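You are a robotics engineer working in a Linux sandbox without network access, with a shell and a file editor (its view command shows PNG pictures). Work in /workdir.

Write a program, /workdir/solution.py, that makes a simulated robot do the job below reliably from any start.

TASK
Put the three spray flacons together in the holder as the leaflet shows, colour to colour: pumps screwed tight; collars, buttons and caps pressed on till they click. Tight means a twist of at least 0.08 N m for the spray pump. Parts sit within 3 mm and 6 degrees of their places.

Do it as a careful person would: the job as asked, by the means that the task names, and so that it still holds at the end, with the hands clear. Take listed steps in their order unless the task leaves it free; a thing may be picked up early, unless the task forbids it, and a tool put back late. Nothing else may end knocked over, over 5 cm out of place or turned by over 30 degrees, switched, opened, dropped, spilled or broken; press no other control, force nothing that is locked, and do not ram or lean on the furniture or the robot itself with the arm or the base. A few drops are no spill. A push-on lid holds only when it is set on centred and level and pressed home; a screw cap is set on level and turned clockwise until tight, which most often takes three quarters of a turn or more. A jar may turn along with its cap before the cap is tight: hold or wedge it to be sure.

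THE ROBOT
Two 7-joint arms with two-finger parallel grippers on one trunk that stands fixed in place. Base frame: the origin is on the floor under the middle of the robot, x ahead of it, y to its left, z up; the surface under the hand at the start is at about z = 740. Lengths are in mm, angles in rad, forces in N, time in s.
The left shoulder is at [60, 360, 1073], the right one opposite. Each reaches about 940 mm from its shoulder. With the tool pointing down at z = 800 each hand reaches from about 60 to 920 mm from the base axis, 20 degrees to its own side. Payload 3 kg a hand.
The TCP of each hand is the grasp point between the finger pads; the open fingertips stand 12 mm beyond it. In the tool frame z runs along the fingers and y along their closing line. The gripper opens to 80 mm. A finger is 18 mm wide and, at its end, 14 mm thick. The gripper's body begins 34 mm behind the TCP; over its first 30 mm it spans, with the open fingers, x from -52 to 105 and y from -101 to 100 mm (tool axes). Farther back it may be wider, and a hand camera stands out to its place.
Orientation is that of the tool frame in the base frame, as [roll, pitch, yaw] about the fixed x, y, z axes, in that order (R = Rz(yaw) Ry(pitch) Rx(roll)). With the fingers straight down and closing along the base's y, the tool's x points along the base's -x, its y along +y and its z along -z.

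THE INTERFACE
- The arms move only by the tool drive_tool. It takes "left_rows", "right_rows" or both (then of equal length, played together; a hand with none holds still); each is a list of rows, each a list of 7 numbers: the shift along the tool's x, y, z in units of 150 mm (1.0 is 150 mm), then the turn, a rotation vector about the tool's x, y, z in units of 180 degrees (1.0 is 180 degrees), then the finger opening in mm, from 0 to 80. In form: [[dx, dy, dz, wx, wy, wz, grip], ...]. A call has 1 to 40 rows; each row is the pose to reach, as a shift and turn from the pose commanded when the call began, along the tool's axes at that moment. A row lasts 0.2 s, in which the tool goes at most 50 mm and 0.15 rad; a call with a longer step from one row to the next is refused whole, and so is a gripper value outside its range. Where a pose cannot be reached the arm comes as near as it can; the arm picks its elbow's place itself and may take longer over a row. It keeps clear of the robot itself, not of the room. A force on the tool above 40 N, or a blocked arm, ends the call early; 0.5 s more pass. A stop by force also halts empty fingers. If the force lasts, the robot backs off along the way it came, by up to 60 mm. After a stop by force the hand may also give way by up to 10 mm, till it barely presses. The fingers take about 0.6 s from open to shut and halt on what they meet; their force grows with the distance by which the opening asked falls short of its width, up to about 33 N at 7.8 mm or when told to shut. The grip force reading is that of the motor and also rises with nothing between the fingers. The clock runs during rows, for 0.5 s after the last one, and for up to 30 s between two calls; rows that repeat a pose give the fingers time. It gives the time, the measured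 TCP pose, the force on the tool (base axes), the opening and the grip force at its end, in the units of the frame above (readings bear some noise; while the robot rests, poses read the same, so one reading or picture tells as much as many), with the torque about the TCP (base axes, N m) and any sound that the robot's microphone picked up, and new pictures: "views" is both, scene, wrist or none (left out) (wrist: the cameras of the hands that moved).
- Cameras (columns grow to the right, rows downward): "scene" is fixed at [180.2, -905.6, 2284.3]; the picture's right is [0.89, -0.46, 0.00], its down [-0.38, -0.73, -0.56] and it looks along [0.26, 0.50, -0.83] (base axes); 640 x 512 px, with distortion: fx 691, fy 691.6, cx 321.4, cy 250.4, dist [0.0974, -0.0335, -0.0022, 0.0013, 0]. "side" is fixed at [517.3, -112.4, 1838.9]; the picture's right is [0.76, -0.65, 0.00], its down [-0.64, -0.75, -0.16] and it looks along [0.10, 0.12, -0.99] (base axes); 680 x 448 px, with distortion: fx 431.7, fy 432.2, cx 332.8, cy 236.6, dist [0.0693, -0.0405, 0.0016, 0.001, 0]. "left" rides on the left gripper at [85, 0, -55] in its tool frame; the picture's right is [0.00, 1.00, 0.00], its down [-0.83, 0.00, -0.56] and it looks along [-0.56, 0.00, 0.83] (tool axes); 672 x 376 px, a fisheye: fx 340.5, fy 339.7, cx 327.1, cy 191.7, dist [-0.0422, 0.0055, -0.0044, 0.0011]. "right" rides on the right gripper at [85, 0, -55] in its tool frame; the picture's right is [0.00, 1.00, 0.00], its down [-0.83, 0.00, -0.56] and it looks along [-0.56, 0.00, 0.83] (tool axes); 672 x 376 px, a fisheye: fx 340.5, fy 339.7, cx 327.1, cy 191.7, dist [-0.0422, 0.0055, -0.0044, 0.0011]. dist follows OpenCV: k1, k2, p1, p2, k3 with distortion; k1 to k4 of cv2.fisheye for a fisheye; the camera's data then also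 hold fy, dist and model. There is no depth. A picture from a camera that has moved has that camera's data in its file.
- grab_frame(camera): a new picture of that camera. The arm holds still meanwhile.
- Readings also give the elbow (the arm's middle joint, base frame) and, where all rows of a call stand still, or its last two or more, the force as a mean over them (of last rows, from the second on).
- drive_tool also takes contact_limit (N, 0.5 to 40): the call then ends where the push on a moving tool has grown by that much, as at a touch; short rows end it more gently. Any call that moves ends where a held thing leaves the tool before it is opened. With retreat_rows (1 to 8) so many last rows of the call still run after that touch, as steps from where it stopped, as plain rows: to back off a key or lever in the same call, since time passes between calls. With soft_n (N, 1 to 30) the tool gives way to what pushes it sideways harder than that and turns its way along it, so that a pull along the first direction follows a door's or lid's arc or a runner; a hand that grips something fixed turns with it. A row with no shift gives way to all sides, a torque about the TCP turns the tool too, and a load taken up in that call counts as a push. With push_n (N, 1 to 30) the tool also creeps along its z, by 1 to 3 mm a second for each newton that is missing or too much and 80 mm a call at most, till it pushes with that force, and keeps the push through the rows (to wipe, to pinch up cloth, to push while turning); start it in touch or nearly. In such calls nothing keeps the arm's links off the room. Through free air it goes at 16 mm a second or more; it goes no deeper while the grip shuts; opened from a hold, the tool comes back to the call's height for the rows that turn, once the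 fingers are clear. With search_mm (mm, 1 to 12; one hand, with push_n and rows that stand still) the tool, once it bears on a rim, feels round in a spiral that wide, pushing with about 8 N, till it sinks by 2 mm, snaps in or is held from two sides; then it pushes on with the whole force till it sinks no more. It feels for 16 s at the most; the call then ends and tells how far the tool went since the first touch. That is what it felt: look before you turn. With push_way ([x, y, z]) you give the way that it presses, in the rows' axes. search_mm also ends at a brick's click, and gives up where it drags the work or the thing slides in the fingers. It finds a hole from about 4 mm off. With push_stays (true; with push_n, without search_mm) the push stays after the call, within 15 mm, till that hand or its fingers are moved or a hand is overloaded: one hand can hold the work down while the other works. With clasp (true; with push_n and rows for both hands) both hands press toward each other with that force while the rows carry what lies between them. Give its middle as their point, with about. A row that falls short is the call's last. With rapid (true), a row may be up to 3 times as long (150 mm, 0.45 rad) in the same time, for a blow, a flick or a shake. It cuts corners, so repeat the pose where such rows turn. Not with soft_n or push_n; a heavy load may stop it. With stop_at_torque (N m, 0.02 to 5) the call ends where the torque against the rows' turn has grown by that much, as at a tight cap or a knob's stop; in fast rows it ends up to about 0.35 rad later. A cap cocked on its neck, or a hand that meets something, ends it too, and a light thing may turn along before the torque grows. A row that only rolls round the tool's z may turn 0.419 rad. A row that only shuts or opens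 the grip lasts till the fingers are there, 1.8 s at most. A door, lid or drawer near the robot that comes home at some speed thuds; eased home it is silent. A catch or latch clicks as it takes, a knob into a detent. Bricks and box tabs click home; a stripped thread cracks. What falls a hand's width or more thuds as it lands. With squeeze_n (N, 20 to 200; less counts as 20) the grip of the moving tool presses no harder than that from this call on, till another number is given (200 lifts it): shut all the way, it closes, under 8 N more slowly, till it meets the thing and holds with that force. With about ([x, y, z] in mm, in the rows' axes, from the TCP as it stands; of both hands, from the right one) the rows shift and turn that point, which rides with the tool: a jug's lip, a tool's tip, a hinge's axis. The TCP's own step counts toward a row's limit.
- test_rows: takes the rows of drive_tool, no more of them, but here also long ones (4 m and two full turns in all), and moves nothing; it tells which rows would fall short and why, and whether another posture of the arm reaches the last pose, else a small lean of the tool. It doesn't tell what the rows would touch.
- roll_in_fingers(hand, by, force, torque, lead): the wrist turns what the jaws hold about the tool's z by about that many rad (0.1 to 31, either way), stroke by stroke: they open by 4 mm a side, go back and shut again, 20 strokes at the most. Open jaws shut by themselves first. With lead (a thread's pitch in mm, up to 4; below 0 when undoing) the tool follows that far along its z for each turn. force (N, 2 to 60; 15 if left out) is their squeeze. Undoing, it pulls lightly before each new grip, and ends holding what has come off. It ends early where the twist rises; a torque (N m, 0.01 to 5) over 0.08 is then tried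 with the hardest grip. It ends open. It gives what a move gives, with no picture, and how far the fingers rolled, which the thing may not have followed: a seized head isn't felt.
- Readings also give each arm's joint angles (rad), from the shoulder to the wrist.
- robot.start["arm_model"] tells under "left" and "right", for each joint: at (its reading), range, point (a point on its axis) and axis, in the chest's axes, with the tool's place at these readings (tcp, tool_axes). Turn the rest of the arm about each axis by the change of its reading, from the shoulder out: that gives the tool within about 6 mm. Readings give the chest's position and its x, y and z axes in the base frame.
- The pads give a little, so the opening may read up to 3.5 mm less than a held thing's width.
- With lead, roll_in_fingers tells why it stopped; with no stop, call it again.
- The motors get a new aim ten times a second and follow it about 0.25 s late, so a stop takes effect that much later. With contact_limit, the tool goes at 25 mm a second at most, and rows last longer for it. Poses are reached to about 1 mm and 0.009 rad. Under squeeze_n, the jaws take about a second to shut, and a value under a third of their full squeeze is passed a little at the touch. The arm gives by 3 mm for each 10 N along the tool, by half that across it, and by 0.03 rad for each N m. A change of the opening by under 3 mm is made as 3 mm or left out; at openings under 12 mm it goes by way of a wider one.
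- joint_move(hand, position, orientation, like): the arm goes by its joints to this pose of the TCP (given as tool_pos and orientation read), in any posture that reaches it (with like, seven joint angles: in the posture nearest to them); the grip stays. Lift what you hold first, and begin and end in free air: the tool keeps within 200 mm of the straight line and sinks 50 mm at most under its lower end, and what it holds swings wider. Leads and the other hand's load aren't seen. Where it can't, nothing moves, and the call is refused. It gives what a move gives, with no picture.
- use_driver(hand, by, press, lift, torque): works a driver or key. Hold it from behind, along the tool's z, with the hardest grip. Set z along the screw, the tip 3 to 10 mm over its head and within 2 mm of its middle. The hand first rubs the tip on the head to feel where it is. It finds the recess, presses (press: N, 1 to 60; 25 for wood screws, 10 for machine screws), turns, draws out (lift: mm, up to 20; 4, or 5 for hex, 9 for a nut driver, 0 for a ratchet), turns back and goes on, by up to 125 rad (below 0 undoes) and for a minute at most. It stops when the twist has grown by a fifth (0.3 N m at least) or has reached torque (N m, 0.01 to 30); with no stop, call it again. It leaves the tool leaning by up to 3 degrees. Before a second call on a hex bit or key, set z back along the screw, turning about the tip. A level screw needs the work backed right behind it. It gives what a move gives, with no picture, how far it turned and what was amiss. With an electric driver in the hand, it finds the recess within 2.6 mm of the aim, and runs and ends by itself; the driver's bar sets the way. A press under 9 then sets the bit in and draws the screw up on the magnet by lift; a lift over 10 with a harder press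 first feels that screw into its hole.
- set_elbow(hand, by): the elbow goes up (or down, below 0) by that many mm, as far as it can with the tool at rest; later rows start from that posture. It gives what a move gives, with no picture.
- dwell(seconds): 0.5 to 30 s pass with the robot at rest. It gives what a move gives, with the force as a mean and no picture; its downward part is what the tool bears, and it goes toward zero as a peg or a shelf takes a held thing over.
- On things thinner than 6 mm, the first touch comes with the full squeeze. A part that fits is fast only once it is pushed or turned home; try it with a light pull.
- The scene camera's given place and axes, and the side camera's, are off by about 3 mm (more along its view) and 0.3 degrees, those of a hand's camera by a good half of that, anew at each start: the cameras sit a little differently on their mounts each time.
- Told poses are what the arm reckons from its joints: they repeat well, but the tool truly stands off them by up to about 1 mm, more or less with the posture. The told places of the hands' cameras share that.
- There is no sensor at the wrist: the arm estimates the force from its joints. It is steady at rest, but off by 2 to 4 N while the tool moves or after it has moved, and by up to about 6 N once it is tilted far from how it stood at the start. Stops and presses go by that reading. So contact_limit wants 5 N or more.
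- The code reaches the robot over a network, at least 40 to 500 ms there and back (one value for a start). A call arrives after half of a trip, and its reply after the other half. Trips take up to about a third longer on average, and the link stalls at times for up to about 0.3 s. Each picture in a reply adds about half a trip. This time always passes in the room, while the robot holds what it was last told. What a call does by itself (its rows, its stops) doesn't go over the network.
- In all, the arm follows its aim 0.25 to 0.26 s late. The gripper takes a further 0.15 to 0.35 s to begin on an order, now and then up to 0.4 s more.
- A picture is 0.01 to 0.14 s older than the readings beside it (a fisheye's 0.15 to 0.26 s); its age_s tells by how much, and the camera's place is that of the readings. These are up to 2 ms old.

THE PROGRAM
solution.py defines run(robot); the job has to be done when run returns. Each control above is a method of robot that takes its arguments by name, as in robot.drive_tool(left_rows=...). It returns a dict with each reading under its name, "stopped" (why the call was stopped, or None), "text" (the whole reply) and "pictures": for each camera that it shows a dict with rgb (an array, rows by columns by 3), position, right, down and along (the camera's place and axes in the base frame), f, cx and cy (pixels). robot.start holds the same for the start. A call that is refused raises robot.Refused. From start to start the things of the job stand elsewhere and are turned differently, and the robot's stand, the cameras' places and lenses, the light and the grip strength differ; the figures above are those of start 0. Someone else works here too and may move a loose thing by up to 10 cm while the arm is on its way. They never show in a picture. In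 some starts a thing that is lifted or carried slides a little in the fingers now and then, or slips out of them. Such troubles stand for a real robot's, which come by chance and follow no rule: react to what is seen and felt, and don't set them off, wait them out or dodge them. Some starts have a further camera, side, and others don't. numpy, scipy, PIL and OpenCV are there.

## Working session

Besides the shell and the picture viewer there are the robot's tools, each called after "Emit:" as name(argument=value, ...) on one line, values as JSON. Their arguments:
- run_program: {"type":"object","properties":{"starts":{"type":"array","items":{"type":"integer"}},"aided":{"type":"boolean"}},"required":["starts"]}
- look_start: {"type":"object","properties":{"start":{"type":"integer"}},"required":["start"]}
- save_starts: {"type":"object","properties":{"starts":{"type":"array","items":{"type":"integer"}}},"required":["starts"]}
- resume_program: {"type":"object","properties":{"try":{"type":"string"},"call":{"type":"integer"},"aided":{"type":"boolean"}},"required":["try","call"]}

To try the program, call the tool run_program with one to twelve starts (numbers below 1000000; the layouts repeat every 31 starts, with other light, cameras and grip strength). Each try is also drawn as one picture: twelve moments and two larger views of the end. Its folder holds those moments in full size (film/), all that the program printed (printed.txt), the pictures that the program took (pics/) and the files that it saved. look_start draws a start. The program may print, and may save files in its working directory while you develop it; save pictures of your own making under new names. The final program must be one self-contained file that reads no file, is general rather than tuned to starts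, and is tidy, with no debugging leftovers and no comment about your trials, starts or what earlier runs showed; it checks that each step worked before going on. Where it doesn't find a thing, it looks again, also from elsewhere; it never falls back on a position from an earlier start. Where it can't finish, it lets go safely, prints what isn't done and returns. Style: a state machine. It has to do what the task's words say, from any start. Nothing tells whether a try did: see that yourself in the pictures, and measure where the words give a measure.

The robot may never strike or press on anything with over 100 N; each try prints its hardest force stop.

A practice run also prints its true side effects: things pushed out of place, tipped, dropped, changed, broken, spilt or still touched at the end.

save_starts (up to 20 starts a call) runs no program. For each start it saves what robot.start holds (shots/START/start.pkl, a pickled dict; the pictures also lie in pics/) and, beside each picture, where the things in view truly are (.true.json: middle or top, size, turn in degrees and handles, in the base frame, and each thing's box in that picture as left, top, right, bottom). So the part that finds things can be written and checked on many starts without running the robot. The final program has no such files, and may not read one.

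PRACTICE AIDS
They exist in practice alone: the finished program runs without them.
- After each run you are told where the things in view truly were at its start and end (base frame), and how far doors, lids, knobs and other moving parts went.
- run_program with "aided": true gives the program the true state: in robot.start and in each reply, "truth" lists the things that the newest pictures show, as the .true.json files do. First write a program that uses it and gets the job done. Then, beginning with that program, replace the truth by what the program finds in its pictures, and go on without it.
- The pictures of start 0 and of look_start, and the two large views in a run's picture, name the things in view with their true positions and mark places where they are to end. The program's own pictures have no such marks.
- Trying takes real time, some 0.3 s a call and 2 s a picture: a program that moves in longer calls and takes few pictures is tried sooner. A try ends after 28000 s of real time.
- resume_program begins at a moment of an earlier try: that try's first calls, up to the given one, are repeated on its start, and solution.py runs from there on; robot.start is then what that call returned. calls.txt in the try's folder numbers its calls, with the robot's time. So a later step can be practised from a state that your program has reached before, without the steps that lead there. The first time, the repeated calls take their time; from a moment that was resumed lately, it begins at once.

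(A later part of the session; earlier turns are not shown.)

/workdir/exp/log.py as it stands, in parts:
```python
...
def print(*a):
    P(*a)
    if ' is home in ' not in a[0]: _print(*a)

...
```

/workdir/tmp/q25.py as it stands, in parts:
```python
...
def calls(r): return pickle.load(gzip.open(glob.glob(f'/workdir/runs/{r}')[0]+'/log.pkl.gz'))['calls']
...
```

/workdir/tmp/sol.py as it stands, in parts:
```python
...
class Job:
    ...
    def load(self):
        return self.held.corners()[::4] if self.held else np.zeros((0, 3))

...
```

Emit:
run_program(starts=[71,72,73,74,75,76,77,78,79,80,81,82])

```text
start 71: the program ran to its end; ended at 1270 s after 563 calls; force stops 0; side effects: none; picture: runs/038_start71/film.png
truly, at the start (base frame, mm): flacon holder middle [668.0, 145.0, 753.0], turned 123.0 degrees; red flacon middle [709.0, 509.0, 783.0], turned 135.0 degrees; green flacon middle [670.0, 427.0, 783.0], turned 4.0 degrees; blue flacon middle [647.0, 353.0, 783.0], turned -32.0 degrees; spray pump middle [774.0, 544.0, 790.0], turned -75.0 degrees; gold collar middle [635.0, -279.0, 754.0], turned -137.0 degrees; black push button middle [611.0, -137.0, 753.0], turned -130.0 degrees; red flacon cap middle [706.0, -26.0, 755.0], turned 13.0 degrees; spray pump middle [792.0, 477.0, 790.0], turned -75.0 degrees; gold collar middle [740.0, -288.0, 754.0], turned 33.0 degrees; black push button middle [596.0, -280.0, 753.0], turned 71.0 degrees; green flacon cap middle [677.0, -179.0, 761.0], turned -115.0 degrees; spray pump middle [810.0, 409.0, 790.0], turned -75.0 degrees; gold collar middle [545.0, -215.0, 748.0], turned -103.0 degrees; black push button middle [547.0, -58.0, 747.0], turned 170.0 degrees; blue flacon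 cap middle [833.0, -27.0, 755.0], turned 0.0 degrees
truly, at the end (base frame, mm): flacon holder middle [668.0, 146.0, 753.0], turned 123.0 degrees; red flacon middle [705.0, 80.0, 783.0], turned 123.0 degrees; green flacon middle [664.0, 143.0, 783.0], turned -57.0 degrees; blue flacon middle [623.0, 206.0, 783.0], turned -57.0 degrees; spray pump middle [705.0, 80.0, 795.0], turned 152.0 degrees; black push button middle [623.0, 206.0, 836.0], turned -95.0 degrees; red flacon cap middle [705.0, 80.0, 829.0], turned -88.0 degrees; spray pump middle [664.0, 143.0, 795.0], turned 153.0 degrees; gold collar middle [623.0, 206.0, 818.0], turned -8.0 degrees; green flacon cap middle [664.0, 143.0, 829.0], turned 6.0 degrees; spray pump middle [623.0, 206.0, 795.0], turned 168.0 degrees; gold collar middle [705.0, 80.0, 818.0], turned -69.0 degrees; black push button middle [705.0, 80.0, 836.0], turned 66.0 degrees; blue flacon cap middle [623.0, 206.0, 829.0], turned 45.0 degrees
The red flacon is home in the red pocket.
The green flacon is home in the green pocket.
The blue flacon is home in the blue pocket.
The white pump is home in the red pocket.
The white pump is home in the green pocket.
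The white pump is home in the blue pocket.
The gold collar is home in the red pocket.
The gold collar is home in the green pocket.
The gold collar is home in the blue pocket.
The black button is home in the red pocket.
The black button is home in the green pocket.
The black button is home in the blue pocket.
The red cap is home in the red pocket.
Trouble: the green cap is not where it was.
The green cap is home in the green pocket.
The blue cap is home in the blue pocket.
All three flacons are put together.

start 72: the program ran to its end; ended at 1305 s after 573 calls; force stops 0; side effects: none; picture: runs/038_start72/film.png
truly, at the start (base frame, mm): flacon holder middle [763.0, 46.0, 753.0], turned 52.0 degrees; red flacon middle [662.0, 350.0, 783.0], turned 124.0 degrees; green flacon middle [706.0, 423.0, 783.0], turned 124.0 degrees; blue flacon middle [638.0, 482.0, 783.0], turned -30.0 degrees; spray pump middle [814.0, 463.0, 790.0], turned -89.0 degrees; gold collar middle [655.0, -130.0, 754.0], turned 12.0 degrees; black push button middle [662.0, -220.0, 753.0], turned -95.0 degrees; red flacon cap middle [687.0, -359.0, 761.0], turned 157.0 degrees; spray pump middle [816.0, 393.0, 790.0], turned -89.0 degrees; gold collar middle [734.0, -253.0, 754.0], turned -66.0 degrees; black push button middle [568.0, -158.0, 753.0], turned 146.0 degrees; green flacon cap middle [579.0, -295.0, 761.0], turned -129.0 degrees; spray pump middle [817.0, 323.0, 790.0], turned -89.0 degrees; gold collar middle [579.0, -231.0, 754.0], turned -98.0 degrees; black push button middle [797.0, -275.0, 753.0], turned -29.0 degrees; blue flacon cap middle [797.0, -158.0, 761.0], turned 78.0 degrees
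truly, at the end (base frame, mm): flacon holder middle [764.0, 46.0, 753.0], turned 52.0 degrees; red flacon middle [715.0, -10.0, 783.0], turned 52.0 degrees; green flacon middle [760.0, 49.0, 783.0], turned 52.0 degrees; blue flacon middle [806.0, 109.0, 783.0], turned -128.0 degrees; spray pump middle [806.0, 109.0, 795.0], turned -125.0 degrees; gold collar middle [760.0, 49.0, 818.0], turned 97.0 degrees; black push button middle [760.0, 49.0, 836.0], turned 62.0 degrees; red flacon cap middle [715.0, -10.0, 829.0], turned -53.0 degrees; spray pump middle [760.0, 49.0, 795.0], turned 144.0 degrees; gold collar middle [715.0, -10.0, 818.0], turned -17.0 degrees; black push button middle [806.0, 109.0, 836.0], turned 4.0 degrees; green flacon cap middle [760.0, 49.0, 829.0], turned 172.0 degrees; spray pump middle [715.0, -10.0, 795.0], turned 124.0 degrees; gold collar middle [806.0, 109.0, 818.0], turned -79.0 degrees; black push button middle [715.0, -10.0, 836.0], turned 22.0 degrees; blue flacon cap middle [806.0, 109.0, 829.0], turned -147.0 degrees
The blue flacon is home in the blue pocket.
The green flacon is home in the green pocket.
The red flacon is home in the red pocket.
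The white pump is home in the blue pocket.
The white pump is home in the green pocket.
The white pump is home in the red pocket.
The gold collar is home in the blue pocket.
The gold collar is home in the green pocket.
The gold collar is home in the red pocket.
The black button is home in the blue pocket.
The black button is home in the green pocket.
The black button is home in the red pocket.
Trouble: the blue cap is not where it was.
The blue cap is home in the blue pocket.
The green cap is home in the green pocket.
The red cap is home in the red pocket.
All three flacons are put together.

start 73: the program ran to its end; ended at 964 s after 478 calls; force stops 0; side effects: none; picture: runs/038_start73/film.png
truly, at the start (base frame, mm): flacon holder middle [713.0, 106.0, 753.0], turned -9.0 degrees; red flacon middle [669.0, 347.0, 783.0], turned -2.0 degrees; green flacon middle [726.0, 425.0, 783.0], turned 150.0 degrees; blue flacon middle [753.0, 501.0, 783.0], turned 175.0 degrees; spray pump middle [816.0, 507.0, 790.0], turned -94.0 degrees; gold collar middle [858.0, -211.0, 748.0], turned 9.0 degrees; black push button middle [783.0, -230.0, 753.0], turned -81.0 degrees; red flacon cap middle [655.0, -252.0, 761.0], turned -3.0 degrees; spray pump middle [811.0, 437.0, 790.0], turned -94.0 degrees; gold collar middle [580.0, -367.0, 748.0], turned -178.0 degrees; black push button middle [750.0, -216.0, 753.0], turned 101.0 degrees; green flacon cap middle [849.0, -68.0, 755.0], turned 85.0 degrees; spray pump middle [806.0, 367.0, 790.0], turned -94.0 degrees; gold collar middle [726.0, -265.0, 754.0], turned -74.0 degrees; black push button middle [753.0, -112.0, 753.0], turned 140.0 degrees; blue flacon cap middle [649.0, -328.0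, 761.0], turned 141.0 degrees
truly, at the end (base frame, mm): flacon holder middle [713.0, 106.0, 753.0], turned -9.0 degrees; red flacon middle [640.0, 123.0, 783.0], turned -9.0 degrees; green flacon middle [714.0, 111.0, 783.0], turned 170.0 degrees; blue flacon middle [788.0, 99.0, 783.0], turned 170.0 degrees; spray pump middle [640.0, 123.0, 795.0], turned -104.0 degrees; gold collar middle [640.0, 123.0, 818.0], turned 96.0 degrees; black push button middle [640.0, 123.0, 836.0], turned -61.0 degrees; red flacon cap middle [640.0, 123.0, 829.0], turned 140.0 degrees; spray pump middle [714.0, 111.0, 795.0], turned -106.0 degrees; gold collar middle [788.0, 99.0, 818.0], turned 110.0 degrees; black push button middle [788.0, 99.0, 836.0], turned 2.0 degrees; green flacon cap middle [714.0, 111.0, 829.0], turned -144.0 degrees; spray pump middle [788.0, 99.0, 795.0], turned -117.0 degrees; gold collar middle [714.0, 111.0, 818.0], turned -159.0 degrees; black push button middle [714.0, 111.0, 836.0], turned 86.0 degrees; blue flacon cap middle [788.0, 99.0, 829.0], turned 97.0 degrees
The blue flacon is home in the blue pocket.
The green flacon is home in the green pocket.
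The red flacon is home in the red pocket.
The white pump is home in the blue pocket.
The white pump is home in the green pocket.
The white pump is home in the red pocket.
The gold collar is home in the blue pocket.
The gold collar is home in the green pocket.
The gold collar is home in the red pocket.
The black button is home in the blue pocket.
The black button is home in the green pocket.
The black button is home in the red pocket.
The blue cap is home in the blue pocket.
The green cap is home in the green pocket.
The red cap is home in the red pocket.
All three flacons are put together.

start 74: the program ran to its end; ended at 1220 s after 578 calls; force stops 0; side effects: none; picture: runs/038_start74/film.png
truly, at the start (base frame, mm): flacon holder middle [714.0, -53.0, 753.0], turned -112.0 degrees; red flacon middle [728.0, 256.0, 783.0], turned -82.0 degrees; green flacon middle [797.0, 324.0, 783.0], turned -59.0 degrees; blue flacon middle [761.0, 400.0, 783.0], turned 98.0 degrees; spray pump middle [824.0, 416.0, 790.0], turned -73.0 degrees; gold collar middle [702.0, -222.0, 754.0], turned 150.0 degrees; black push button middle [838.0, -281.0, 753.0], turned -12.0 degrees; red flacon cap middle [747.0, -290.0, 761.0], turned -86.0 degrees; spray pump middle [845.0, 349.0, 790.0], turned -73.0 degrees; gold collar middle [767.0, -437.0, 754.0], turned 153.0 degrees; black push button middle [733.0, -336.0, 753.0], turned -100.0 degrees; green flacon cap middle [950.0, -340.0, 755.0], turned 22.0 degrees; spray pump middle [866.0, 282.0, 790.0], turned -73.0 degrees; gold collar middle [594.0, -320.0, 748.0], turned -12.0 degrees; black push button middle [873.0, -233.0, 753.0], turned 119.0 degrees; blue flacon cap middle [656.0,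 -422.0, 761.0], turned -65.0 degrees
truly, at the end (base frame, mm): flacon holder middle [715.0, -53.0, 753.0], turned -113.0 degrees; red flacon middle [749.0, 14.0, 783.0], turned -113.0 degrees; green flacon middle [720.0, -55.0, 783.0], turned -113.0 degrees; blue flacon middle [691.0, -124.0, 783.0], turned 67.0 degrees; spray pump middle [691.0, -124.0, 795.0], turned 53.0 degrees; gold collar middle [720.0, -55.0, 818.0], turned 79.0 degrees; black push button middle [691.0, -124.0, 836.0], turned -68.0 degrees; red flacon cap middle [749.0, 14.0, 829.0], turned 128.0 degrees; spray pump middle [749.0, 14.0, 795.0], turned -98.0 degrees; gold collar middle [691.0, -124.0, 818.0], turned 109.0 degrees; black push button middle [749.0, 14.0, 836.0], turned 178.0 degrees; green flacon cap middle [720.0, -55.0, 829.0], turned 128.0 degrees; spray pump middle [720.0, -55.0, 795.0], turned -112.0 degrees; gold collar middle [749.0, 14.0, 818.0], turned 158.0 degrees; black push button middle [720.0, -55.0, 836.0], turned -83.0 degrees; blue flacon cap middle [691.0, -124.0, 829.0], turned -66.0 degrees
The red flacon is home in the red pocket.
The green flacon is home in the green pocket.
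The blue flacon is home in the blue pocket.
Trouble: the left hand was stopped (stopped in row 11 (left hand): the held thing left the tool; the commanded pose is now the measured one).
The white pump is home in the red pocket.
The white pump is home in the green pocket.
The white pump is home in the blue pocket.
The gold collar is home in the red pocket.
The gold collar is home in the green pocket.
The gold collar is home in the blue pocket.
The black button is home in the red pocket.
Trouble: the right hand was stopped (stopped in row 4 (right hand): the held thing left the tool; the commanded pose is now the measured one).
The black button is home in the green pocket.
The black button is home in the blue pocket.
The red cap is home in the red pocket.
The green cap is home in the green pocket.
The blue cap is home in the blue pocket.
All three flacons are put together.

start 75: the program ran to its end; ended at 989 s after 495 calls; force stops 0; side effects: none; picture: runs/038_start75/film.png
truly, at the start (base frame, mm): flacon holder middle [714.0, 20.0, 753.0], turned -47.0 degrees; red flacon middle [677.0, 247.0, 783.0], turned -112.0 degrees; green flacon middle [743.0, 220.0, 783.0], turned 166.0 degrees; blue flacon middle [719.0, 388.0, 783.0], turned 126.0 degrees; spray pump middle [871.0, 366.0, 790.0], turned -94.0 degrees; gold collar middle [597.0, -151.0, 748.0], turned -34.0 degrees; black push button middle [721.0, -307.0, 753.0], turned -120.0 degrees; red flacon cap middle [799.0, -141.0, 761.0], turned -127.0 degrees; spray pump middle [866.0, 296.0, 790.0], turned -94.0 degrees; gold collar middle [695.0, -351.0, 754.0], turned 19.0 degrees; black push button middle [838.0, -420.0, 747.0], turned -156.0 degrees; green flacon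 cap middle [758.0, -189.0, 761.0], turned 36.0 degrees; spray pump middle [860.0, 226.0, 790.0], turned -94.0 degrees; gold collar middle [681.0, -242.0, 754.0], turned -34.0 degrees; black push button middle [692.0, -168.0, 753.0], turned -40.0 degrees; blue flacon cap middle [759.0, -286.0, 761.0], turned 176.0 degrees
truly, at the end (base frame, mm): flacon holder middle [714.0, 20.0, 753.0], turned -47.0 degrees; red flacon middle [668.0, 78.0, 783.0], turned -47.0 degrees; green flacon middle [719.0, 23.0, 783.0], turned 133.0 degrees; blue flacon middle [770.0, -31.0, 783.0], turned 133.0 degrees; spray pump middle [668.0, 78.0, 795.0], turned 130.0 degrees; gold collar middle [770.0, -31.0, 818.0], turned 115.0 degrees; black push button middle [719.0, 23.0, 836.0], turned -107.0 degrees; red flacon cap middle [668.0, 78.0, 829.0], turned 73.0 degrees; spray pump middle [719.0, 23.0, 795.0], turned -140.0 degrees; gold collar middle [668.0, 78.0, 818.0], turned 0.0 degrees; black push button middle [668.0, 78.0, 836.0], turned -115.0 degrees; green flacon cap middle [719.0, 23.0, 829.0], turned 143.0 degrees; spray pump middle [770.0, -31.0, 795.0], turned -111.0 degrees; gold collar middle [719.0, 23.0, 818.0], turned -20.0 degrees; black push button middle [770.0, -31.0, 836.0], turned -133.0 degrees; blue flacon cap middle [770.0, -31.0, 829.0], turned -8.0 degrees
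The blue flacon is home in the blue pocket.
The green flacon is home in the green pocket.
The red flacon is home in the red pocket.
The white pump is home in the blue pocket.
The white pump is home in the green pocket.
The white pump is home in the red pocket.
The gold collar is home in the blue pocket.
The gold collar is home in the green pocket.
The gold collar is home in the red pocket.
The black button is home in the blue pocket.
The black button is home in the green pocket.
The black button is home in the red pocket.
The blue cap is home in the blue pocket.
The green cap is home in the green pocket.
The red cap is home in the red pocket.
All three flacons are put together.

start 76: the program ran to its end; ended at 1045 s after 507 calls; force stops 1, the hardest at 40 N; side effects: none; picture: runs/038_start76/film.png
truly, at the start (base frame, mm): flacon holder middle [753.0, -44.0, 753.0], turned -178.0 degrees; red flacon middle [640.0, 140.0, 777.0], turned -11.0 degrees; green flacon middle [654.0, 380.0, 783.0], turned 89.0 degrees; blue flacon middle [757.0, 367.0, 783.0], turned 91.0 degrees; spray pump middle [799.0, 394.0, 790.0], turned -85.0 degrees; gold collar middle [585.0, -328.0, 754.0], turned -22.0 degrees; black push button middle [725.0, -334.0, 753.0], turned -120.0 degrees; red flacon cap middle [774.0, -271.0, 761.0], turned -64.0 degrees; spray pump middle [806.0, 324.0, 790.0], turned -85.0 degrees; gold collar middle [579.0, -217.0, 754.0], turned -32.0 degrees; black push button middle [645.0, -350.0, 753.0], turned -173.0 degrees; green flacon cap middle [554.0, -464.0, 754.0], turned -98.0 degrees; spray pump middle [812.0, 254.0, 790.0], turned -85.0 degrees; gold collar middle [653.0, -234.0, 754.0], turned 53.0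 degrees; black push button middle [862.0, -245.0, 747.0], turned -79.0 degrees; blue flacon cap middle [676.0, -429.0, 761.0], turned 129.0 degrees
truly, at the end (base frame, mm): flacon holder middle [755.0, -43.0, 753.0], turned -180.0 degrees; red flacon middle [831.0, -47.0, 783.0], turned 0.0 degrees; green flacon middle [756.0, -48.0, 783.0], turned -180.0 degrees; blue flacon middle [681.0, -49.0, 783.0], turned 0.0 degrees; spray pump middle [831.0, -47.0, 795.0], turned -26.0 degrees; gold collar middle [756.0, -48.0, 818.0], turned 112.0 degrees; black push button middle [756.0, -48.0, 836.0], turned -121.0 degrees; red flacon cap middle [831.0, -47.0, 829.0], turned -119.0 degrees; spray pump middle [756.0, -48.0, 795.0], turned -131.0 degrees; gold collar middle [831.0, -47.0, 818.0], turned -164.0 degrees; black push button middle [831.0, -47.0, 836.0], turned -23.0 degrees; green flacon cap middle [756.0, -48.0, 829.0], turned -131.0 degrees; spray pump middle [681.0, -49.0, 795.0], turned 139.0 degrees; gold collar middle [681.0, -49.0, 818.0], turned 65.0 degrees; black push button middle [681.0, -49.0, 836.0], turned 86.0 degrees; blue flacon cap middle [681.0, -49.0, 829.0], turned 105.0 degrees
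The red flacon is home in the red pocket.
The green flacon is home in the green pocket.
The blue flacon is home in the blue pocket.
The white pump is home in the red pocket.
The white pump is home in the green pocket.
The white pump is home in the blue pocket.
The gold collar is home in the red pocket.
The gold collar is home in the green pocket.
The gold collar is home in the blue pocket.
The black button is home in the red pocket.
The black button is home in the green pocket.
The black button is home in the blue pocket.
The red cap is home in the red pocket.
The green cap is home in the green pocket.
The blue cap is home in the blue pocket.
All three flacons are put together.

start 77: the program ran to its end; ended at 1029 s after 488 calls; force stops 0; side effects: none; picture: runs/038_start77/film.png
truly, at the start (base frame, mm): flacon holder middle [760.0, 33.0, 753.0], turned -161.0 degrees; red flacon middle [626.0, 420.0, 783.0], turned -114.0 degrees; green flacon middle [716.0, 436.0, 783.0], turned 18.0 degrees; blue flacon middle [724.0, 343.0, 783.0], turned -122.0 degrees; spray pump middle [810.0, 408.0, 790.0], turned -86.0 degrees; gold collar middle [787.0, -401.0, 754.0], turned -119.0 degrees; black push button middle [736.0, -350.0, 753.0], turned -118.0 degrees; red flacon cap middle [858.0, -375.0, 755.0], turned -101.0 degrees; spray pump middle [815.0, 338.0, 790.0], turned -86.0 degrees; gold collar middle [687.0, -252.0, 754.0], turned -147.0 degrees; black push button middle [693.0, -126.0, 747.0], turned 115.0 degrees; green flacon cap middle [788.0, -289.0, 761.0], turned 163.0 degrees; spray pump middle [820.0, 268.0, 790.0], turned -86.0 degrees; gold collar middle [640.0, -218.0, 754.0], turned 68.0 degrees; black push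 button middle [666.0, -300.0, 753.0], turned 29.0 degrees; blue flacon cap middle [572.0, -281.0, 761.0], turned 65.0 degrees
truly, at the end (base frame, mm): flacon holder middle [761.0, 33.0, 753.0], turned -161.0 degrees; red flacon middle [834.0, 53.0, 783.0], turned 19.0 degrees; green flacon middle [763.0, 29.0, 783.0], turned -161.0 degrees; blue flacon middle [692.0, 4.0, 783.0], turned -161.0 degrees; spray pump middle [834.0, 53.0, 795.0], turned -20.0 degrees; gold collar middle [692.0, 4.0, 818.0], turned -101.0 degrees; black push button middle [692.0, 4.0, 836.0], turned -69.0 degrees; red flacon cap middle [834.0, 53.0, 829.0], turned 94.0 degrees; spray pump middle [763.0, 29.0, 795.0], turned -110.0 degrees; gold collar middle [763.0, 29.0, 818.0], turned 127.0 degrees; black push button middle [763.0, 29.0, 836.0], turned 14.0 degrees; green flacon cap middle [763.0, 29.0, 829.0], turned -25.0 degrees; spray pump middle [692.0, 4.0, 795.0], turned 142.0 degrees; gold collar middle [834.0, 53.0, 818.0], turned 103.0 degrees; black push button middle [834.0, 53.0, 836.0], turned -177.0 degrees; blue flacon cap middle [692.0, 4.0, 829.0], turned -79.0 degrees
The red flacon is home in the red pocket.
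The green flacon is home in the green pocket.
The blue flacon is home in the blue pocket.
The white pump is home in the red pocket.
The white pump is home in the green pocket.
The white pump is home in the blue pocket.
The gold collar is home in the red pocket.
The gold collar is home in the green pocket.
The gold collar is home in the blue pocket.
The black button is home in the red pocket.
The black button is home in the green pocket.
The black button is home in the blue pocket.
The red cap is home in the red pocket.
The green cap is home in the green pocket.
The blue cap is home in the blue pocket.
All three flacons are put together.

start 78: the program ran to its end; ended at 1235 s after 531 calls; force stops 0; side effects: none; picture: runs/038_start78/film.png
truly, at the start (base frame, mm): flacon holder middle [745.0, 55.0, 753.0], turned 11.0 degrees; red flacon middle [616.0, 285.0, 783.0], turned 9.0 degrees; green flacon middle [717.0, 223.0, 783.0], turned -31.0 degrees; blue flacon middle [726.0, 339.0, 783.0], turned 161.0 degrees; spray pump middle [815.0, 357.0, 790.0], turned -107.0 degrees; gold collar middle [629.0, -365.0, 754.0], turned 16.0 degrees; black push button middle [796.0, -169.0, 753.0], turned -168.0 degrees; red flacon cap middle [784.0, -281.0, 761.0], turned -77.0 degrees; spray pump middle [794.0, 290.0, 790.0], turned -107.0 degrees; gold collar middle [796.0, -422.0, 748.0], turned 173.0 degrees; black push button middle [607.0, -215.0, 753.0], turned -147.0 degrees; green flacon cap middle [600.0, -247.0, 761.0], turned 24.0 degrees; spray pump middle [774.0, 223.0, 790.0], turned -107.0 degrees; gold collar middle [727.0, -359.0, 754.0], turned -165.0 degrees; black push button middle [564.0, -180.0, 753.0], turned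 -92.0 degrees; blue flacon cap middle [594.0, -316.0, 761.0], turned 7.0 degrees
truly, at the end (base frame, mm): flacon holder middle [745.0, 55.0, 753.0], turned 10.0 degrees; red flacon middle [671.0, 46.0, 783.0], turned 10.0 degrees; green flacon middle [744.0, 60.0, 783.0], turned 10.0 degrees; blue flacon middle [818.0, 74.0, 783.0], turned 10.0 degrees; spray pump middle [671.0, 46.0, 795.0], turned 111.0 degrees; gold collar middle [818.0, 74.0, 818.0], turned -63.0 degrees; black push button middle [671.0, 46.0, 836.0], turned -67.0 degrees; red flacon cap middle [671.0, 46.0, 829.0], turned -107.0 degrees; spray pump middle [744.0, 60.0, 795.0], turned 128.0 degrees; gold collar middle [671.0, 46.0, 818.0], turned 177.0 degrees; black push button middle [744.0, 60.0, 836.0], turned -66.0 degrees; green flacon cap middle [744.0, 60.0, 829.0], turned 41.0 degrees; spray pump middle [818.0, 74.0, 795.0], turned -85.0 degrees; gold collar middle [744.0, 60.0, 818.0], turned 99.0 degrees; black push button middle [818.0, 74.0, 836.0], turned 54.0 degrees; blue flacon cap middle [818.0, 74.0, 829.0], turned 102.0 degrees
The blue flacon is home in the blue pocket.
The green flacon is home in the green pocket.
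The red flacon is home in the red pocket.
The white pump is home in the blue pocket.
The white pump is home in the green pocket.
The white pump is home in the red pocket.
The gold collar is home in the blue pocket.
Trouble: the gold collar is not between the fingers.
The gold collar is home in the green pocket.
The gold collar is home in the red pocket.
The black button is home in the blue pocket.
The black button is home in the green pocket.
The black button is home in the red pocket.
The blue cap is home in the blue pocket.
The green cap is home in the green pocket.
The red cap is home in the red pocket.
All three flacons are put together.

start 79: the program ran to its end; ended at 1113 s after 529 calls; force stops 0; side effects: none; picture: runs/038_start79/film.png
truly, at the start (base frame, mm): flacon holder middle [736.0, -26.0, 753.0], turned 169.0 degrees; red flacon middle [718.0, 251.0, 783.0], turned -9.0 degrees; green flacon middle [623.0, 321.0, 783.0], turned 11.0 degrees; blue flacon middle [862.0, 240.0, 777.0], turned 86.0 degrees; spray pump middle [778.0, 305.0, 790.0], turned -90.0 degrees; gold collar middle [592.0, -455.0, 754.0], turned -158.0 degrees; black push button middle [590.0, -151.0, 747.0], turned -150.0 degrees; red flacon cap middle [561.0, -324.0, 761.0], turned -77.0 degrees; spray pump middle [778.0, 235.0, 790.0], turned -90.0 degrees; gold collar middle [736.0, -290.0, 754.0], turned -172.0 degrees; black push button middle [857.0, -485.0, 747.0], turned -93.0 degrees; green flacon cap middle [692.0, -408.0, 761.0], turned 112.0 degrees; spray pump middle [778.0, 165.0, 790.0], turned -90.0 degrees; gold collar middle [644.0, -452.0, 754.0], turned 83.0 degrees; black push button middle [801.0, -394.0, 753.0], turned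 -34.0 degrees; blue flacon cap middle [859.0, -244.0, 755.0], turned -43.0 degrees
truly, at the end (base frame, mm): flacon holder middle [737.0, -25.0, 753.0], turned 168.0 degrees; red flacon middle [810.0, -46.0, 783.0], turned 168.0 degrees; green flacon middle [737.0, -30.0, 783.0], turned 168.0 degrees; blue flacon middle [663.0, -14.0, 783.0], turned 168.0 degrees; spray pump middle [810.0, -46.0, 795.0], turned 1.0 degrees; gold collar middle [810.0, -46.0, 818.0], turned 5.0 degrees; black push button middle [810.0, -46.0, 836.0], turned 4.0 degrees; red flacon cap middle [810.0, -46.0, 829.0], turned -88.0 degrees; spray pump middle [663.0, -14.0, 795.0], turned 122.0 degrees; gold collar middle [663.0, -14.0, 818.0], turned 122.0 degrees; black push button middle [663.0, -14.0, 836.0], turned 74.0 degrees; green flacon cap middle [737.0, -30.0, 829.0], turned -115.0 degrees; spray pump middle [737.0, -30.0, 795.0], turned -105.0 degrees; gold collar middle [737.0, -30.0, 818.0], turned -148.0 degrees; black push button middle [737.0, -30.0, 836.0], turned -2.0 degrees; blue flacon cap middle [663.0, -14.0, 829.0], turned 89.0 degrees
The red flacon is home in the red pocket.
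The green flacon is home in the green pocket.
The blue flacon is home in the blue pocket.
The white pump is home in the red pocket.
The white pump is home in the green pocket.
The white pump is home in the blue pocket.
The gold collar is home in the red pocket.
The gold collar is home in the green pocket.
The gold collar is home in the blue pocket.
The black button is home in the red pocket.
The black button is home in the green pocket.
The black button is home in the blue pocket.
The red cap is home in the red pocket.
The green cap is home in the green pocket.
The blue cap is home in the blue pocket.
All three flacons are put together.

start 80: the program ran to its end; ended at 1185 s after 508 calls; force stops 1, the hardest at 40 N; side effects: none; picture: runs/038_start80/film.png
truly, at the start (base frame, mm): flacon holder middle [682.0, 10.0, 753.0], turned 39.0 degrees; red flacon middle [739.0, 250.0, 783.0], turned 73.0 degrees; green flacon middle [680.0, 308.0, 783.0], turned 25.0 degrees; blue flacon middle [636.0, 210.0, 783.0], turned 94.0 degrees; spray pump middle [803.0, 370.0, 790.0], turned -92.0 degrees; gold collar middle [710.0, -459.0, 754.0], turned -105.0 degrees; black push button middle [613.0, -305.0, 753.0], turned 115.0 degrees; red flacon cap middle [803.0, -427.0, 761.0], turned -64.0 degrees; spray pump middle [801.0, 300.0, 790.0], turned -92.0 degrees; gold collar middle [768.0, -183.0, 748.0], turned 80.0 degrees; black push button middle [691.0, -425.0, 753.0], turned 99.0 degrees; green flacon cap middle [638.0, -175.0, 755.0], turned -114.0 degrees; spray pump middle [799.0, 230.0, 790.0], turned -92.0 degrees; gold collar middle [643.0, -385.0, 754.0], turned -47.0 degrees; black push button middle [856.0, -289.0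, 747.0], turned -112.0 degrees; blue flacon cap middle [794.0, -250.0, 761.0], turned -73.0 degrees
truly, at the end (base frame, mm): flacon holder middle [682.0, 10.0, 753.0], turned 39.0 degrees; red flacon middle [621.0, -33.0, 783.0], turned 39.0 degrees; green flacon middle [679.0, 14.0, 783.0], turned -141.0 degrees; blue flacon middle [737.0, 61.0, 783.0], turned 39.0 degrees; spray pump middle [621.0, -33.0, 795.0], turned 126.0 degrees; gold collar middle [679.0, 14.0, 818.0], turned -158.0 degrees; black push button middle [737.0, 61.0, 836.0], turned -72.0 degrees; red flacon cap middle [621.0, -33.0, 829.0], turned -45.0 degrees; spray pump middle [679.0, 14.0, 795.0], turned 129.0 degrees; gold collar middle [621.0, -33.0, 818.0], turned 54.0 degrees; black push button middle [679.0, 14.0, 836.0], turned -131.0 degrees; green flacon cap middle [679.0, 14.0, 829.0], turned -66.0 degrees; spray pump middle [737.0, 61.0, 795.0], turned 143.0 degrees; gold collar middle [737.0, 61.0, 818.0], turned 145.0 degrees; black push button middle [621.0, -33.0, 836.0], turned 32.0 degrees; blue flacon cap middle [737.0, 61.0, 829.0], turned 132.0 degrees
The blue flacon is home in the blue pocket.
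The green flacon is home in the green pocket.
The red flacon is home in the red pocket.
The white pump is home in the blue pocket.
The white pump is home in the green pocket.
The white pump is home in the red pocket.
Trouble: the gold collar is not where it was.
The gold collar is home in the blue pocket.
The gold collar is home in the green pocket.
The gold collar is home in the red pocket.
The black button is home in the blue pocket.
The black button is home in the green pocket.
The black button is home in the red pocket.
The blue cap is home in the blue pocket.
The green cap is home in the green pocket.
The red cap is home in the red pocket.
All three flacons are put together.

start 81: the program ran to its end; ended at 1083 s after 512 calls; force stops 0; side effects: none; picture: runs/038_start81/film.png
truly, at the start (base frame, mm): flacon holder middle [690.0, 217.0, 753.0], turned -168.0 degrees; red flacon middle [753.0, 507.0, 783.0], turned 77.0 degrees; green flacon middle [637.0, 482.0, 783.0], turned 141.0 degrees; blue flacon middle [755.0, 440.0, 783.0], turned 40.0 degrees; spray pump middle [812.0, 539.0, 790.0], turned -88.0 degrees; gold collar middle [725.0, -168.0, 754.0], turned 165.0 degrees; black push button middle [762.0, -211.0, 753.0], turned 49.0 degrees; red flacon cap middle [816.0, -188.0, 761.0], turned -155.0 degrees; spray pump middle [814.0, 469.0, 790.0], turned -88.0 degrees; gold collar middle [636.0, -218.0, 754.0], turned 177.0 degrees; black push button middle [830.0, -140.0, 753.0], turned 173.0 degrees; green flacon cap middle [717.0, -300.0, 761.0], turned -3.0 degrees; spray pump middle [816.0, 399.0, 790.0], turned -88.0 degrees; gold collar middle [658.0, -102.0, 754.0], turned -150.0 degrees; black push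 button middle [619.0, -158.0, 753.0], turned -106.0 degrees; blue flacon cap middle [775.0, -321.0, 761.0], turned 24.0 degrees
truly, at the end (base frame, mm): flacon holder middle [691.0, 217.0, 753.0], turned -169.0 degrees; red flacon middle [766.0, 226.0, 783.0], turned -169.0 degrees; green flacon middle [692.0, 212.0, 783.0], turned -169.0 degrees; blue flacon middle [619.0, 197.0, 783.0], turned 11.0 degrees; spray pump middle [766.0, 226.0, 795.0], turned -106.0 degrees; gold collar middle [619.0, 197.0, 818.0], turned 86.0 degrees; black push button middle [692.0, 212.0, 836.0], turned 1.0 degrees; red flacon cap middle [766.0, 226.0, 829.0], turned 101.0 degrees; spray pump middle [692.0, 212.0, 795.0], turned 148.0 degrees; gold collar middle [766.0, 226.0, 818.0], turned 100.0 degrees; black push button middle [619.0, 197.0, 836.0], turned 155.0 degrees; green flacon cap middle [692.0, 212.0, 829.0], turned -94.0 degrees; spray pump middle [619.0, 197.0, 795.0], turned 149.0 degrees; gold collar middle [692.0, 212.0, 818.0], turned -125.0 degrees; black push button middle [766.0, 226.0, 836.0], turned -97.0 degrees; blue flacon cap middle [619.0, 197.0, 829.0], turned -53.0 degrees
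The red flacon is home in the red pocket.
The green flacon is home in the green pocket.
The blue flacon is home in the blue pocket.
The white pump is home in the red pocket.
The white pump is home in the green pocket.
The white pump is home in the blue pocket.
The gold collar is home in the red pocket.
The gold collar is home in the green pocket.
The gold collar is home in the blue pocket.
The black button is home in the red pocket.
The black button is home in the green pocket.
The black button is home in the blue pocket.
The red cap is home in the red pocket.
The green cap is home in the green pocket.
The blue cap is home in the blue pocket.
All three flacons are put together.

start 82: the program ran to its end; ended at 1209 s after 516 calls; force stops 0; side effects: none; picture: runs/038_start82/film.png
truly, at the start (base frame, mm): flacon holder middle [702.0, 37.0, 753.0], turned 72.0 degrees; red flacon middle [788.0, 417.0, 783.0], turned 67.0 degrees; green flacon middle [682.0, 472.0, 783.0], turned -128.0 degrees; blue flacon middle [667.0, 409.0, 783.0], turned -174.0 degrees; spray pump middle [853.0, 456.0, 790.0], turned -102.0 degrees; gold collar middle [707.0, -270.0, 754.0], turned -5.0 degrees; black push button middle [700.0, -138.0, 747.0], turned -112.0 degrees; red flacon cap middle [774.0, -284.0, 761.0], turned 10.0 degrees; spray pump middle [838.0, 387.0, 790.0], turned -102.0 degrees; gold collar middle [862.0, -207.0, 754.0], turned 53.0 degrees; black push button middle [903.0, -365.0, 747.0], turned -71.0 degrees; green flacon cap middle [743.0, -208.0, 761.0], turned -155.0 degrees; spray pump middle [824.0, 319.0, 790.0], turned -102.0 degrees; gold collar middle [814.0, -387.0, 754.0], turned -143.0 degrees; black push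 button middle [671.0, -423.0, 747.0], turned 86.0 degrees; blue flacon cap middle [706.0, -343.0, 761.0], turned -24.0 degrees
truly, at the end (base frame, mm): flacon holder middle [703.0, 37.0, 753.0], turned 72.0 degrees; red flacon middle [675.0, -32.0, 783.0], turned 72.0 degrees; green flacon middle [698.0, 39.0, 783.0], turned 72.0 degrees; blue flacon middle [722.0, 110.0, 783.0], turned -108.0 degrees; spray pump middle [675.0, -32.0, 795.0], turned -165.0 degrees; gold collar middle [722.0, 110.0, 818.0], turned -95.0 degrees; black push button middle [698.0, 39.0, 836.0], turned -131.0 degrees; red flacon cap middle [675.0, -32.0, 829.0], turned -34.0 degrees; spray pump middle [698.0, 39.0, 795.0], turned -135.0 degrees; gold collar middle [675.0, -32.0, 818.0], turned 172.0 degrees; black push button middle [675.0, -32.0, 836.0], turned 75.0 degrees; green flacon cap middle [698.0, 39.0, 829.0], turned -84.0 degrees; spray pump middle [722.0, 110.0, 795.0], turned 133.0 degrees; gold collar middle [698.0, 39.0, 818.0], turned -133.0 degrees; black push button middle [722.0, 110.0, 836.0], turned 36.0 degrees; blue flacon cap middle [722.0, 110.0, 829.0], turned 87.0 degrees
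The blue flacon is home in the blue pocket.
The green flacon is home in the green pocket.
The red flacon is home in the red pocket.
The white pump is home in the blue pocket.
The white pump is home in the green pocket.
The white pump is home in the red pocket.
The gold collar is home in the blue pocket.
The gold collar is home in the green pocket.
The gold collar is home in the red pocket.
The black button is home in the blue pocket.
The black button is home in the green pocket.
The black button is home in the red pocket.
The blue cap is home in the blue pocket.
The green cap is home in the green pocket.
The red cap is home in the red pocket.
All three flacons are put together.
```

View /workdir/runs/038_start71/film.png

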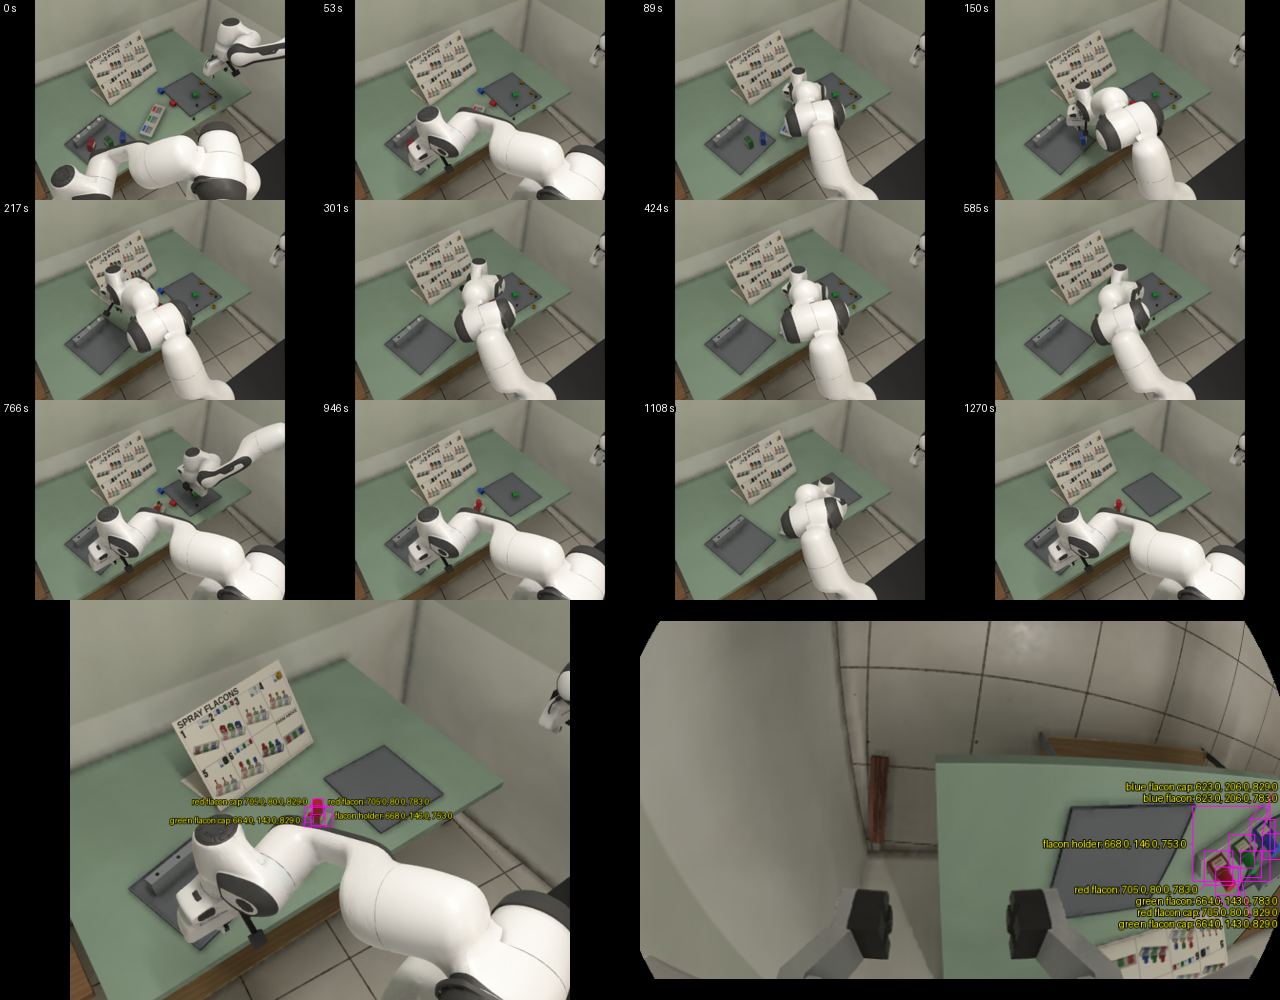

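```bash
cd /workdir && cat > tmp/sig.py <<'EOF'
import sys
for r in sys.argv[1:]:
    L=[l.split() for l in open(f'/workdir/runs/{r}/calls.txt')]; t=0; runs=[]; cur=[]
    for n,tt,_,name,*_ in L:
        dt=float(tt)-t; t=float(tt)
        if name=='drive_tool': cur.append((int(n),dt))
        else:
            if len(cur)>=11: runs.append(cur)
            cur=[]
    print(r)
    for c in runs[:9]:
        if sum(abs(a[1]-b[1])<.6 for a,b in zip(c,c[1:]))>=4: print('  ',c[0][0],' '.join('%.1f'%d for _,d in c))
EOF
python tmp/sig.py 038_start76 038_start80 038_start73
```

```text
038_start76
   124 2.1 2.8 2.8 1.3 3.6 3.9 3.6 4.1 3.6 4.1 3.8 4.0 3.6 3.8 3.6 4.1 3.7 4.0 3.5 4.0 3.8 4.1 3.6 4.0 3.6 4.0 1.4 3.1 1.8 1.6 2.4
   187 2.3 4.1 2.7 1.2 3.1 3.6 3.1 3.8 3.1 3.6 3.1 3.4 3.1 3.5 0.9 3.0 1.8 1.5 3.5
   240 1.9 4.0 2.8 1.1 3.0 3.4 3.0 3.6 3.2 3.4 3.1 3.6 3.4 3.4 0.9 3.0 1.7 1.6 3.4
038_start80
   124 2.3 4.3 3.4 1.5 3.3 3.9 3.5 3.8 3.5 3.9 3.6 3.8 3.6 3.9 1.3 3.4 2.1 2.0 3.7
   172 2.5 4.4 3.1 1.5 3.5 3.9 3.5 3.7 3.6 3.7 3.3 3.9 3.8 3.9 1.2 3.3 2.2 1.7 3.8
   220 2.7 4.4 3.3 1.5 3.6 3.9 3.5 3.9 3.3 3.7 3.6 3.9 3.5 3.8 1.2 3.1 2.2 1.5 3.8
   497 2.8 2.7 2.2 1.6 1.5 1.5 2.9 2.2 2.2 2.1 2.1
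038_start73
   120 2.7 4.1 2.8 1.2 3.2 3.8 3.2 3.5 3.2 3.8 3.2 3.8 3.2 3.8 1.0 2.8 1.9 1.4 3.4
   167 2.6 4.0 2.9 1.2 3.0 3.8 3.4 3.6 3.2 3.9 3.2 3.6 3.2 3.9 1.0 3.1 1.8 1.4 3.5
   214 2.7 4.1 2.9 1.4 3.0 3.9 3.0 3.6 3.2 3.6 3.2 3.6 3.2 3.9 0.9 3.5 1.8 1.7 3.4
```

```bash
cd /workdir && awk '$4=="grab_frame" && $2>860 && $2<1200 {printf "%s@%s ",$1,$2}' runs/038_start71/calls.txt; echo; ls runs/038_start71/pics | grep png | tail -50 | tr '\n' ' '; ls runs/038_start71/pics | grep json | tail -1 | xargs -I{} head -c 500 runs/038_start71/pics/{}
```

```text
387@862.9 389@865.6 403@898.0 405@900.5 413@919.1 415@921.6 430@957.7 433@969.3 435@971.8 449@1011.5 451@1015.0 456@1026.1 458@1029.2 460@1032.9 462@1035.9 467@1044.2 469@1047.3 471@1050.9 473@1054.0 475@1062.9 480@1078.9 482@1082.1 495@1112.7 497@1115.3 506@1136.0 508@1138.6 520@1167.7 523@1178.2 525@1180.7 
332_right.png 334_right.png 343_right.png 345_right.png 359_left.png 361_left.png 369_left.png 371_left.png 383_right.png 385_right.png 395_right.png 397_right.png 410_left.png 413_left.png 420_left.png 422_left.png 432_left.png 438_right.png 440_right.png 455_right.png 457_right.png 465_right.png 467_right.png 483_right.png 486_right.png 488_right.png 503_left.png 505_left.png 510_left.png 512_left.png 514_left.png 516_left.png 521_right.png 523_right.png 526_right.png 528_right.png 530_right.png 535_left.png 537_left.png 551_left.png 553_left.png 562_left.png 564_left.png 577_right.png 580_right.png 582_right.png 597_left.png 599_left.png 609_left.png 611_left.png {"position": [742.0, 246.6, 843.6], "right": [0.5477, -0.8366, -0.005], "down": [0.0642, 0.0361, 0.9973], "along": [-0.8342, -0.5465, 0.0735], "f": 340.5, "cx": 327.1, "cy": 191.7, "fy": 339.7, "dist": [-0.0422, 0.0055, -0.0044, 0.0011], "model": "fisheye",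 "age_s": 0.196}
```

```bash
cd /workdir && python - <<'EOF'
import json,cv2,numpy as np
P=np.array([664,143,818.]); tiles=[]
for n in ['465_right','467_right','514_left','516_left','551_left','553_left']:
    f='runs/038_start71/pics/'+n; j=json.load(open(f+'.json')); im=cv2.imread(f+'.png')
    d=P-j['position']; c=np.array([d@j['right'],d@j['down'],d@j['along']])
    K=np.array([[j['f'],0,j['cx']],[0,j['fy'],j['cy']],[0,0,1]])
    u,v=cv2.fisheye.projectPoints(c[None,None],np.zeros(3),np.zeros(3),K,np.array(j['dist']))[0][0,0]
    h=int(340*45/np.linalg.norm(d)); t=cv2.resize(cv2.getRectSubPix(im,(2*h,2*h),(float(u),float(v))),(200,200),interpolation=cv2.INTER_CUBIC)
    cv2.putText(t,n,(3,14),0,.45,(0,255,255),1); tiles.append(t)
cv2.imwrite('tmp/v.png',np.hstack(tiles))
EOF
```

```text
(no output)
```

View /workdir/tmp/v.png

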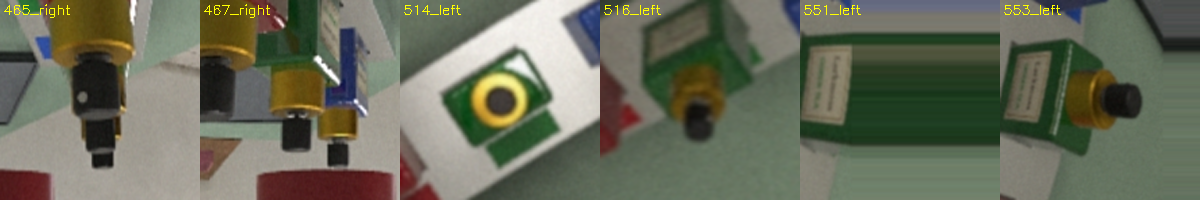

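```bash
cd /workdir && cmp solution.py runs/038_start82/solution.py && echo "same as run" && grep -c "not felt\|not heard\|Not done" runs/038_*/printed.txt | cut -d: -f2 | tr '\n' ' '; grep -n -i "start [0-9]\|trial\|debug\|pickle\|open(" solution.py
```

```text
same as run
0 0 0 0 0 0 0 0 0 0 0 0 
```

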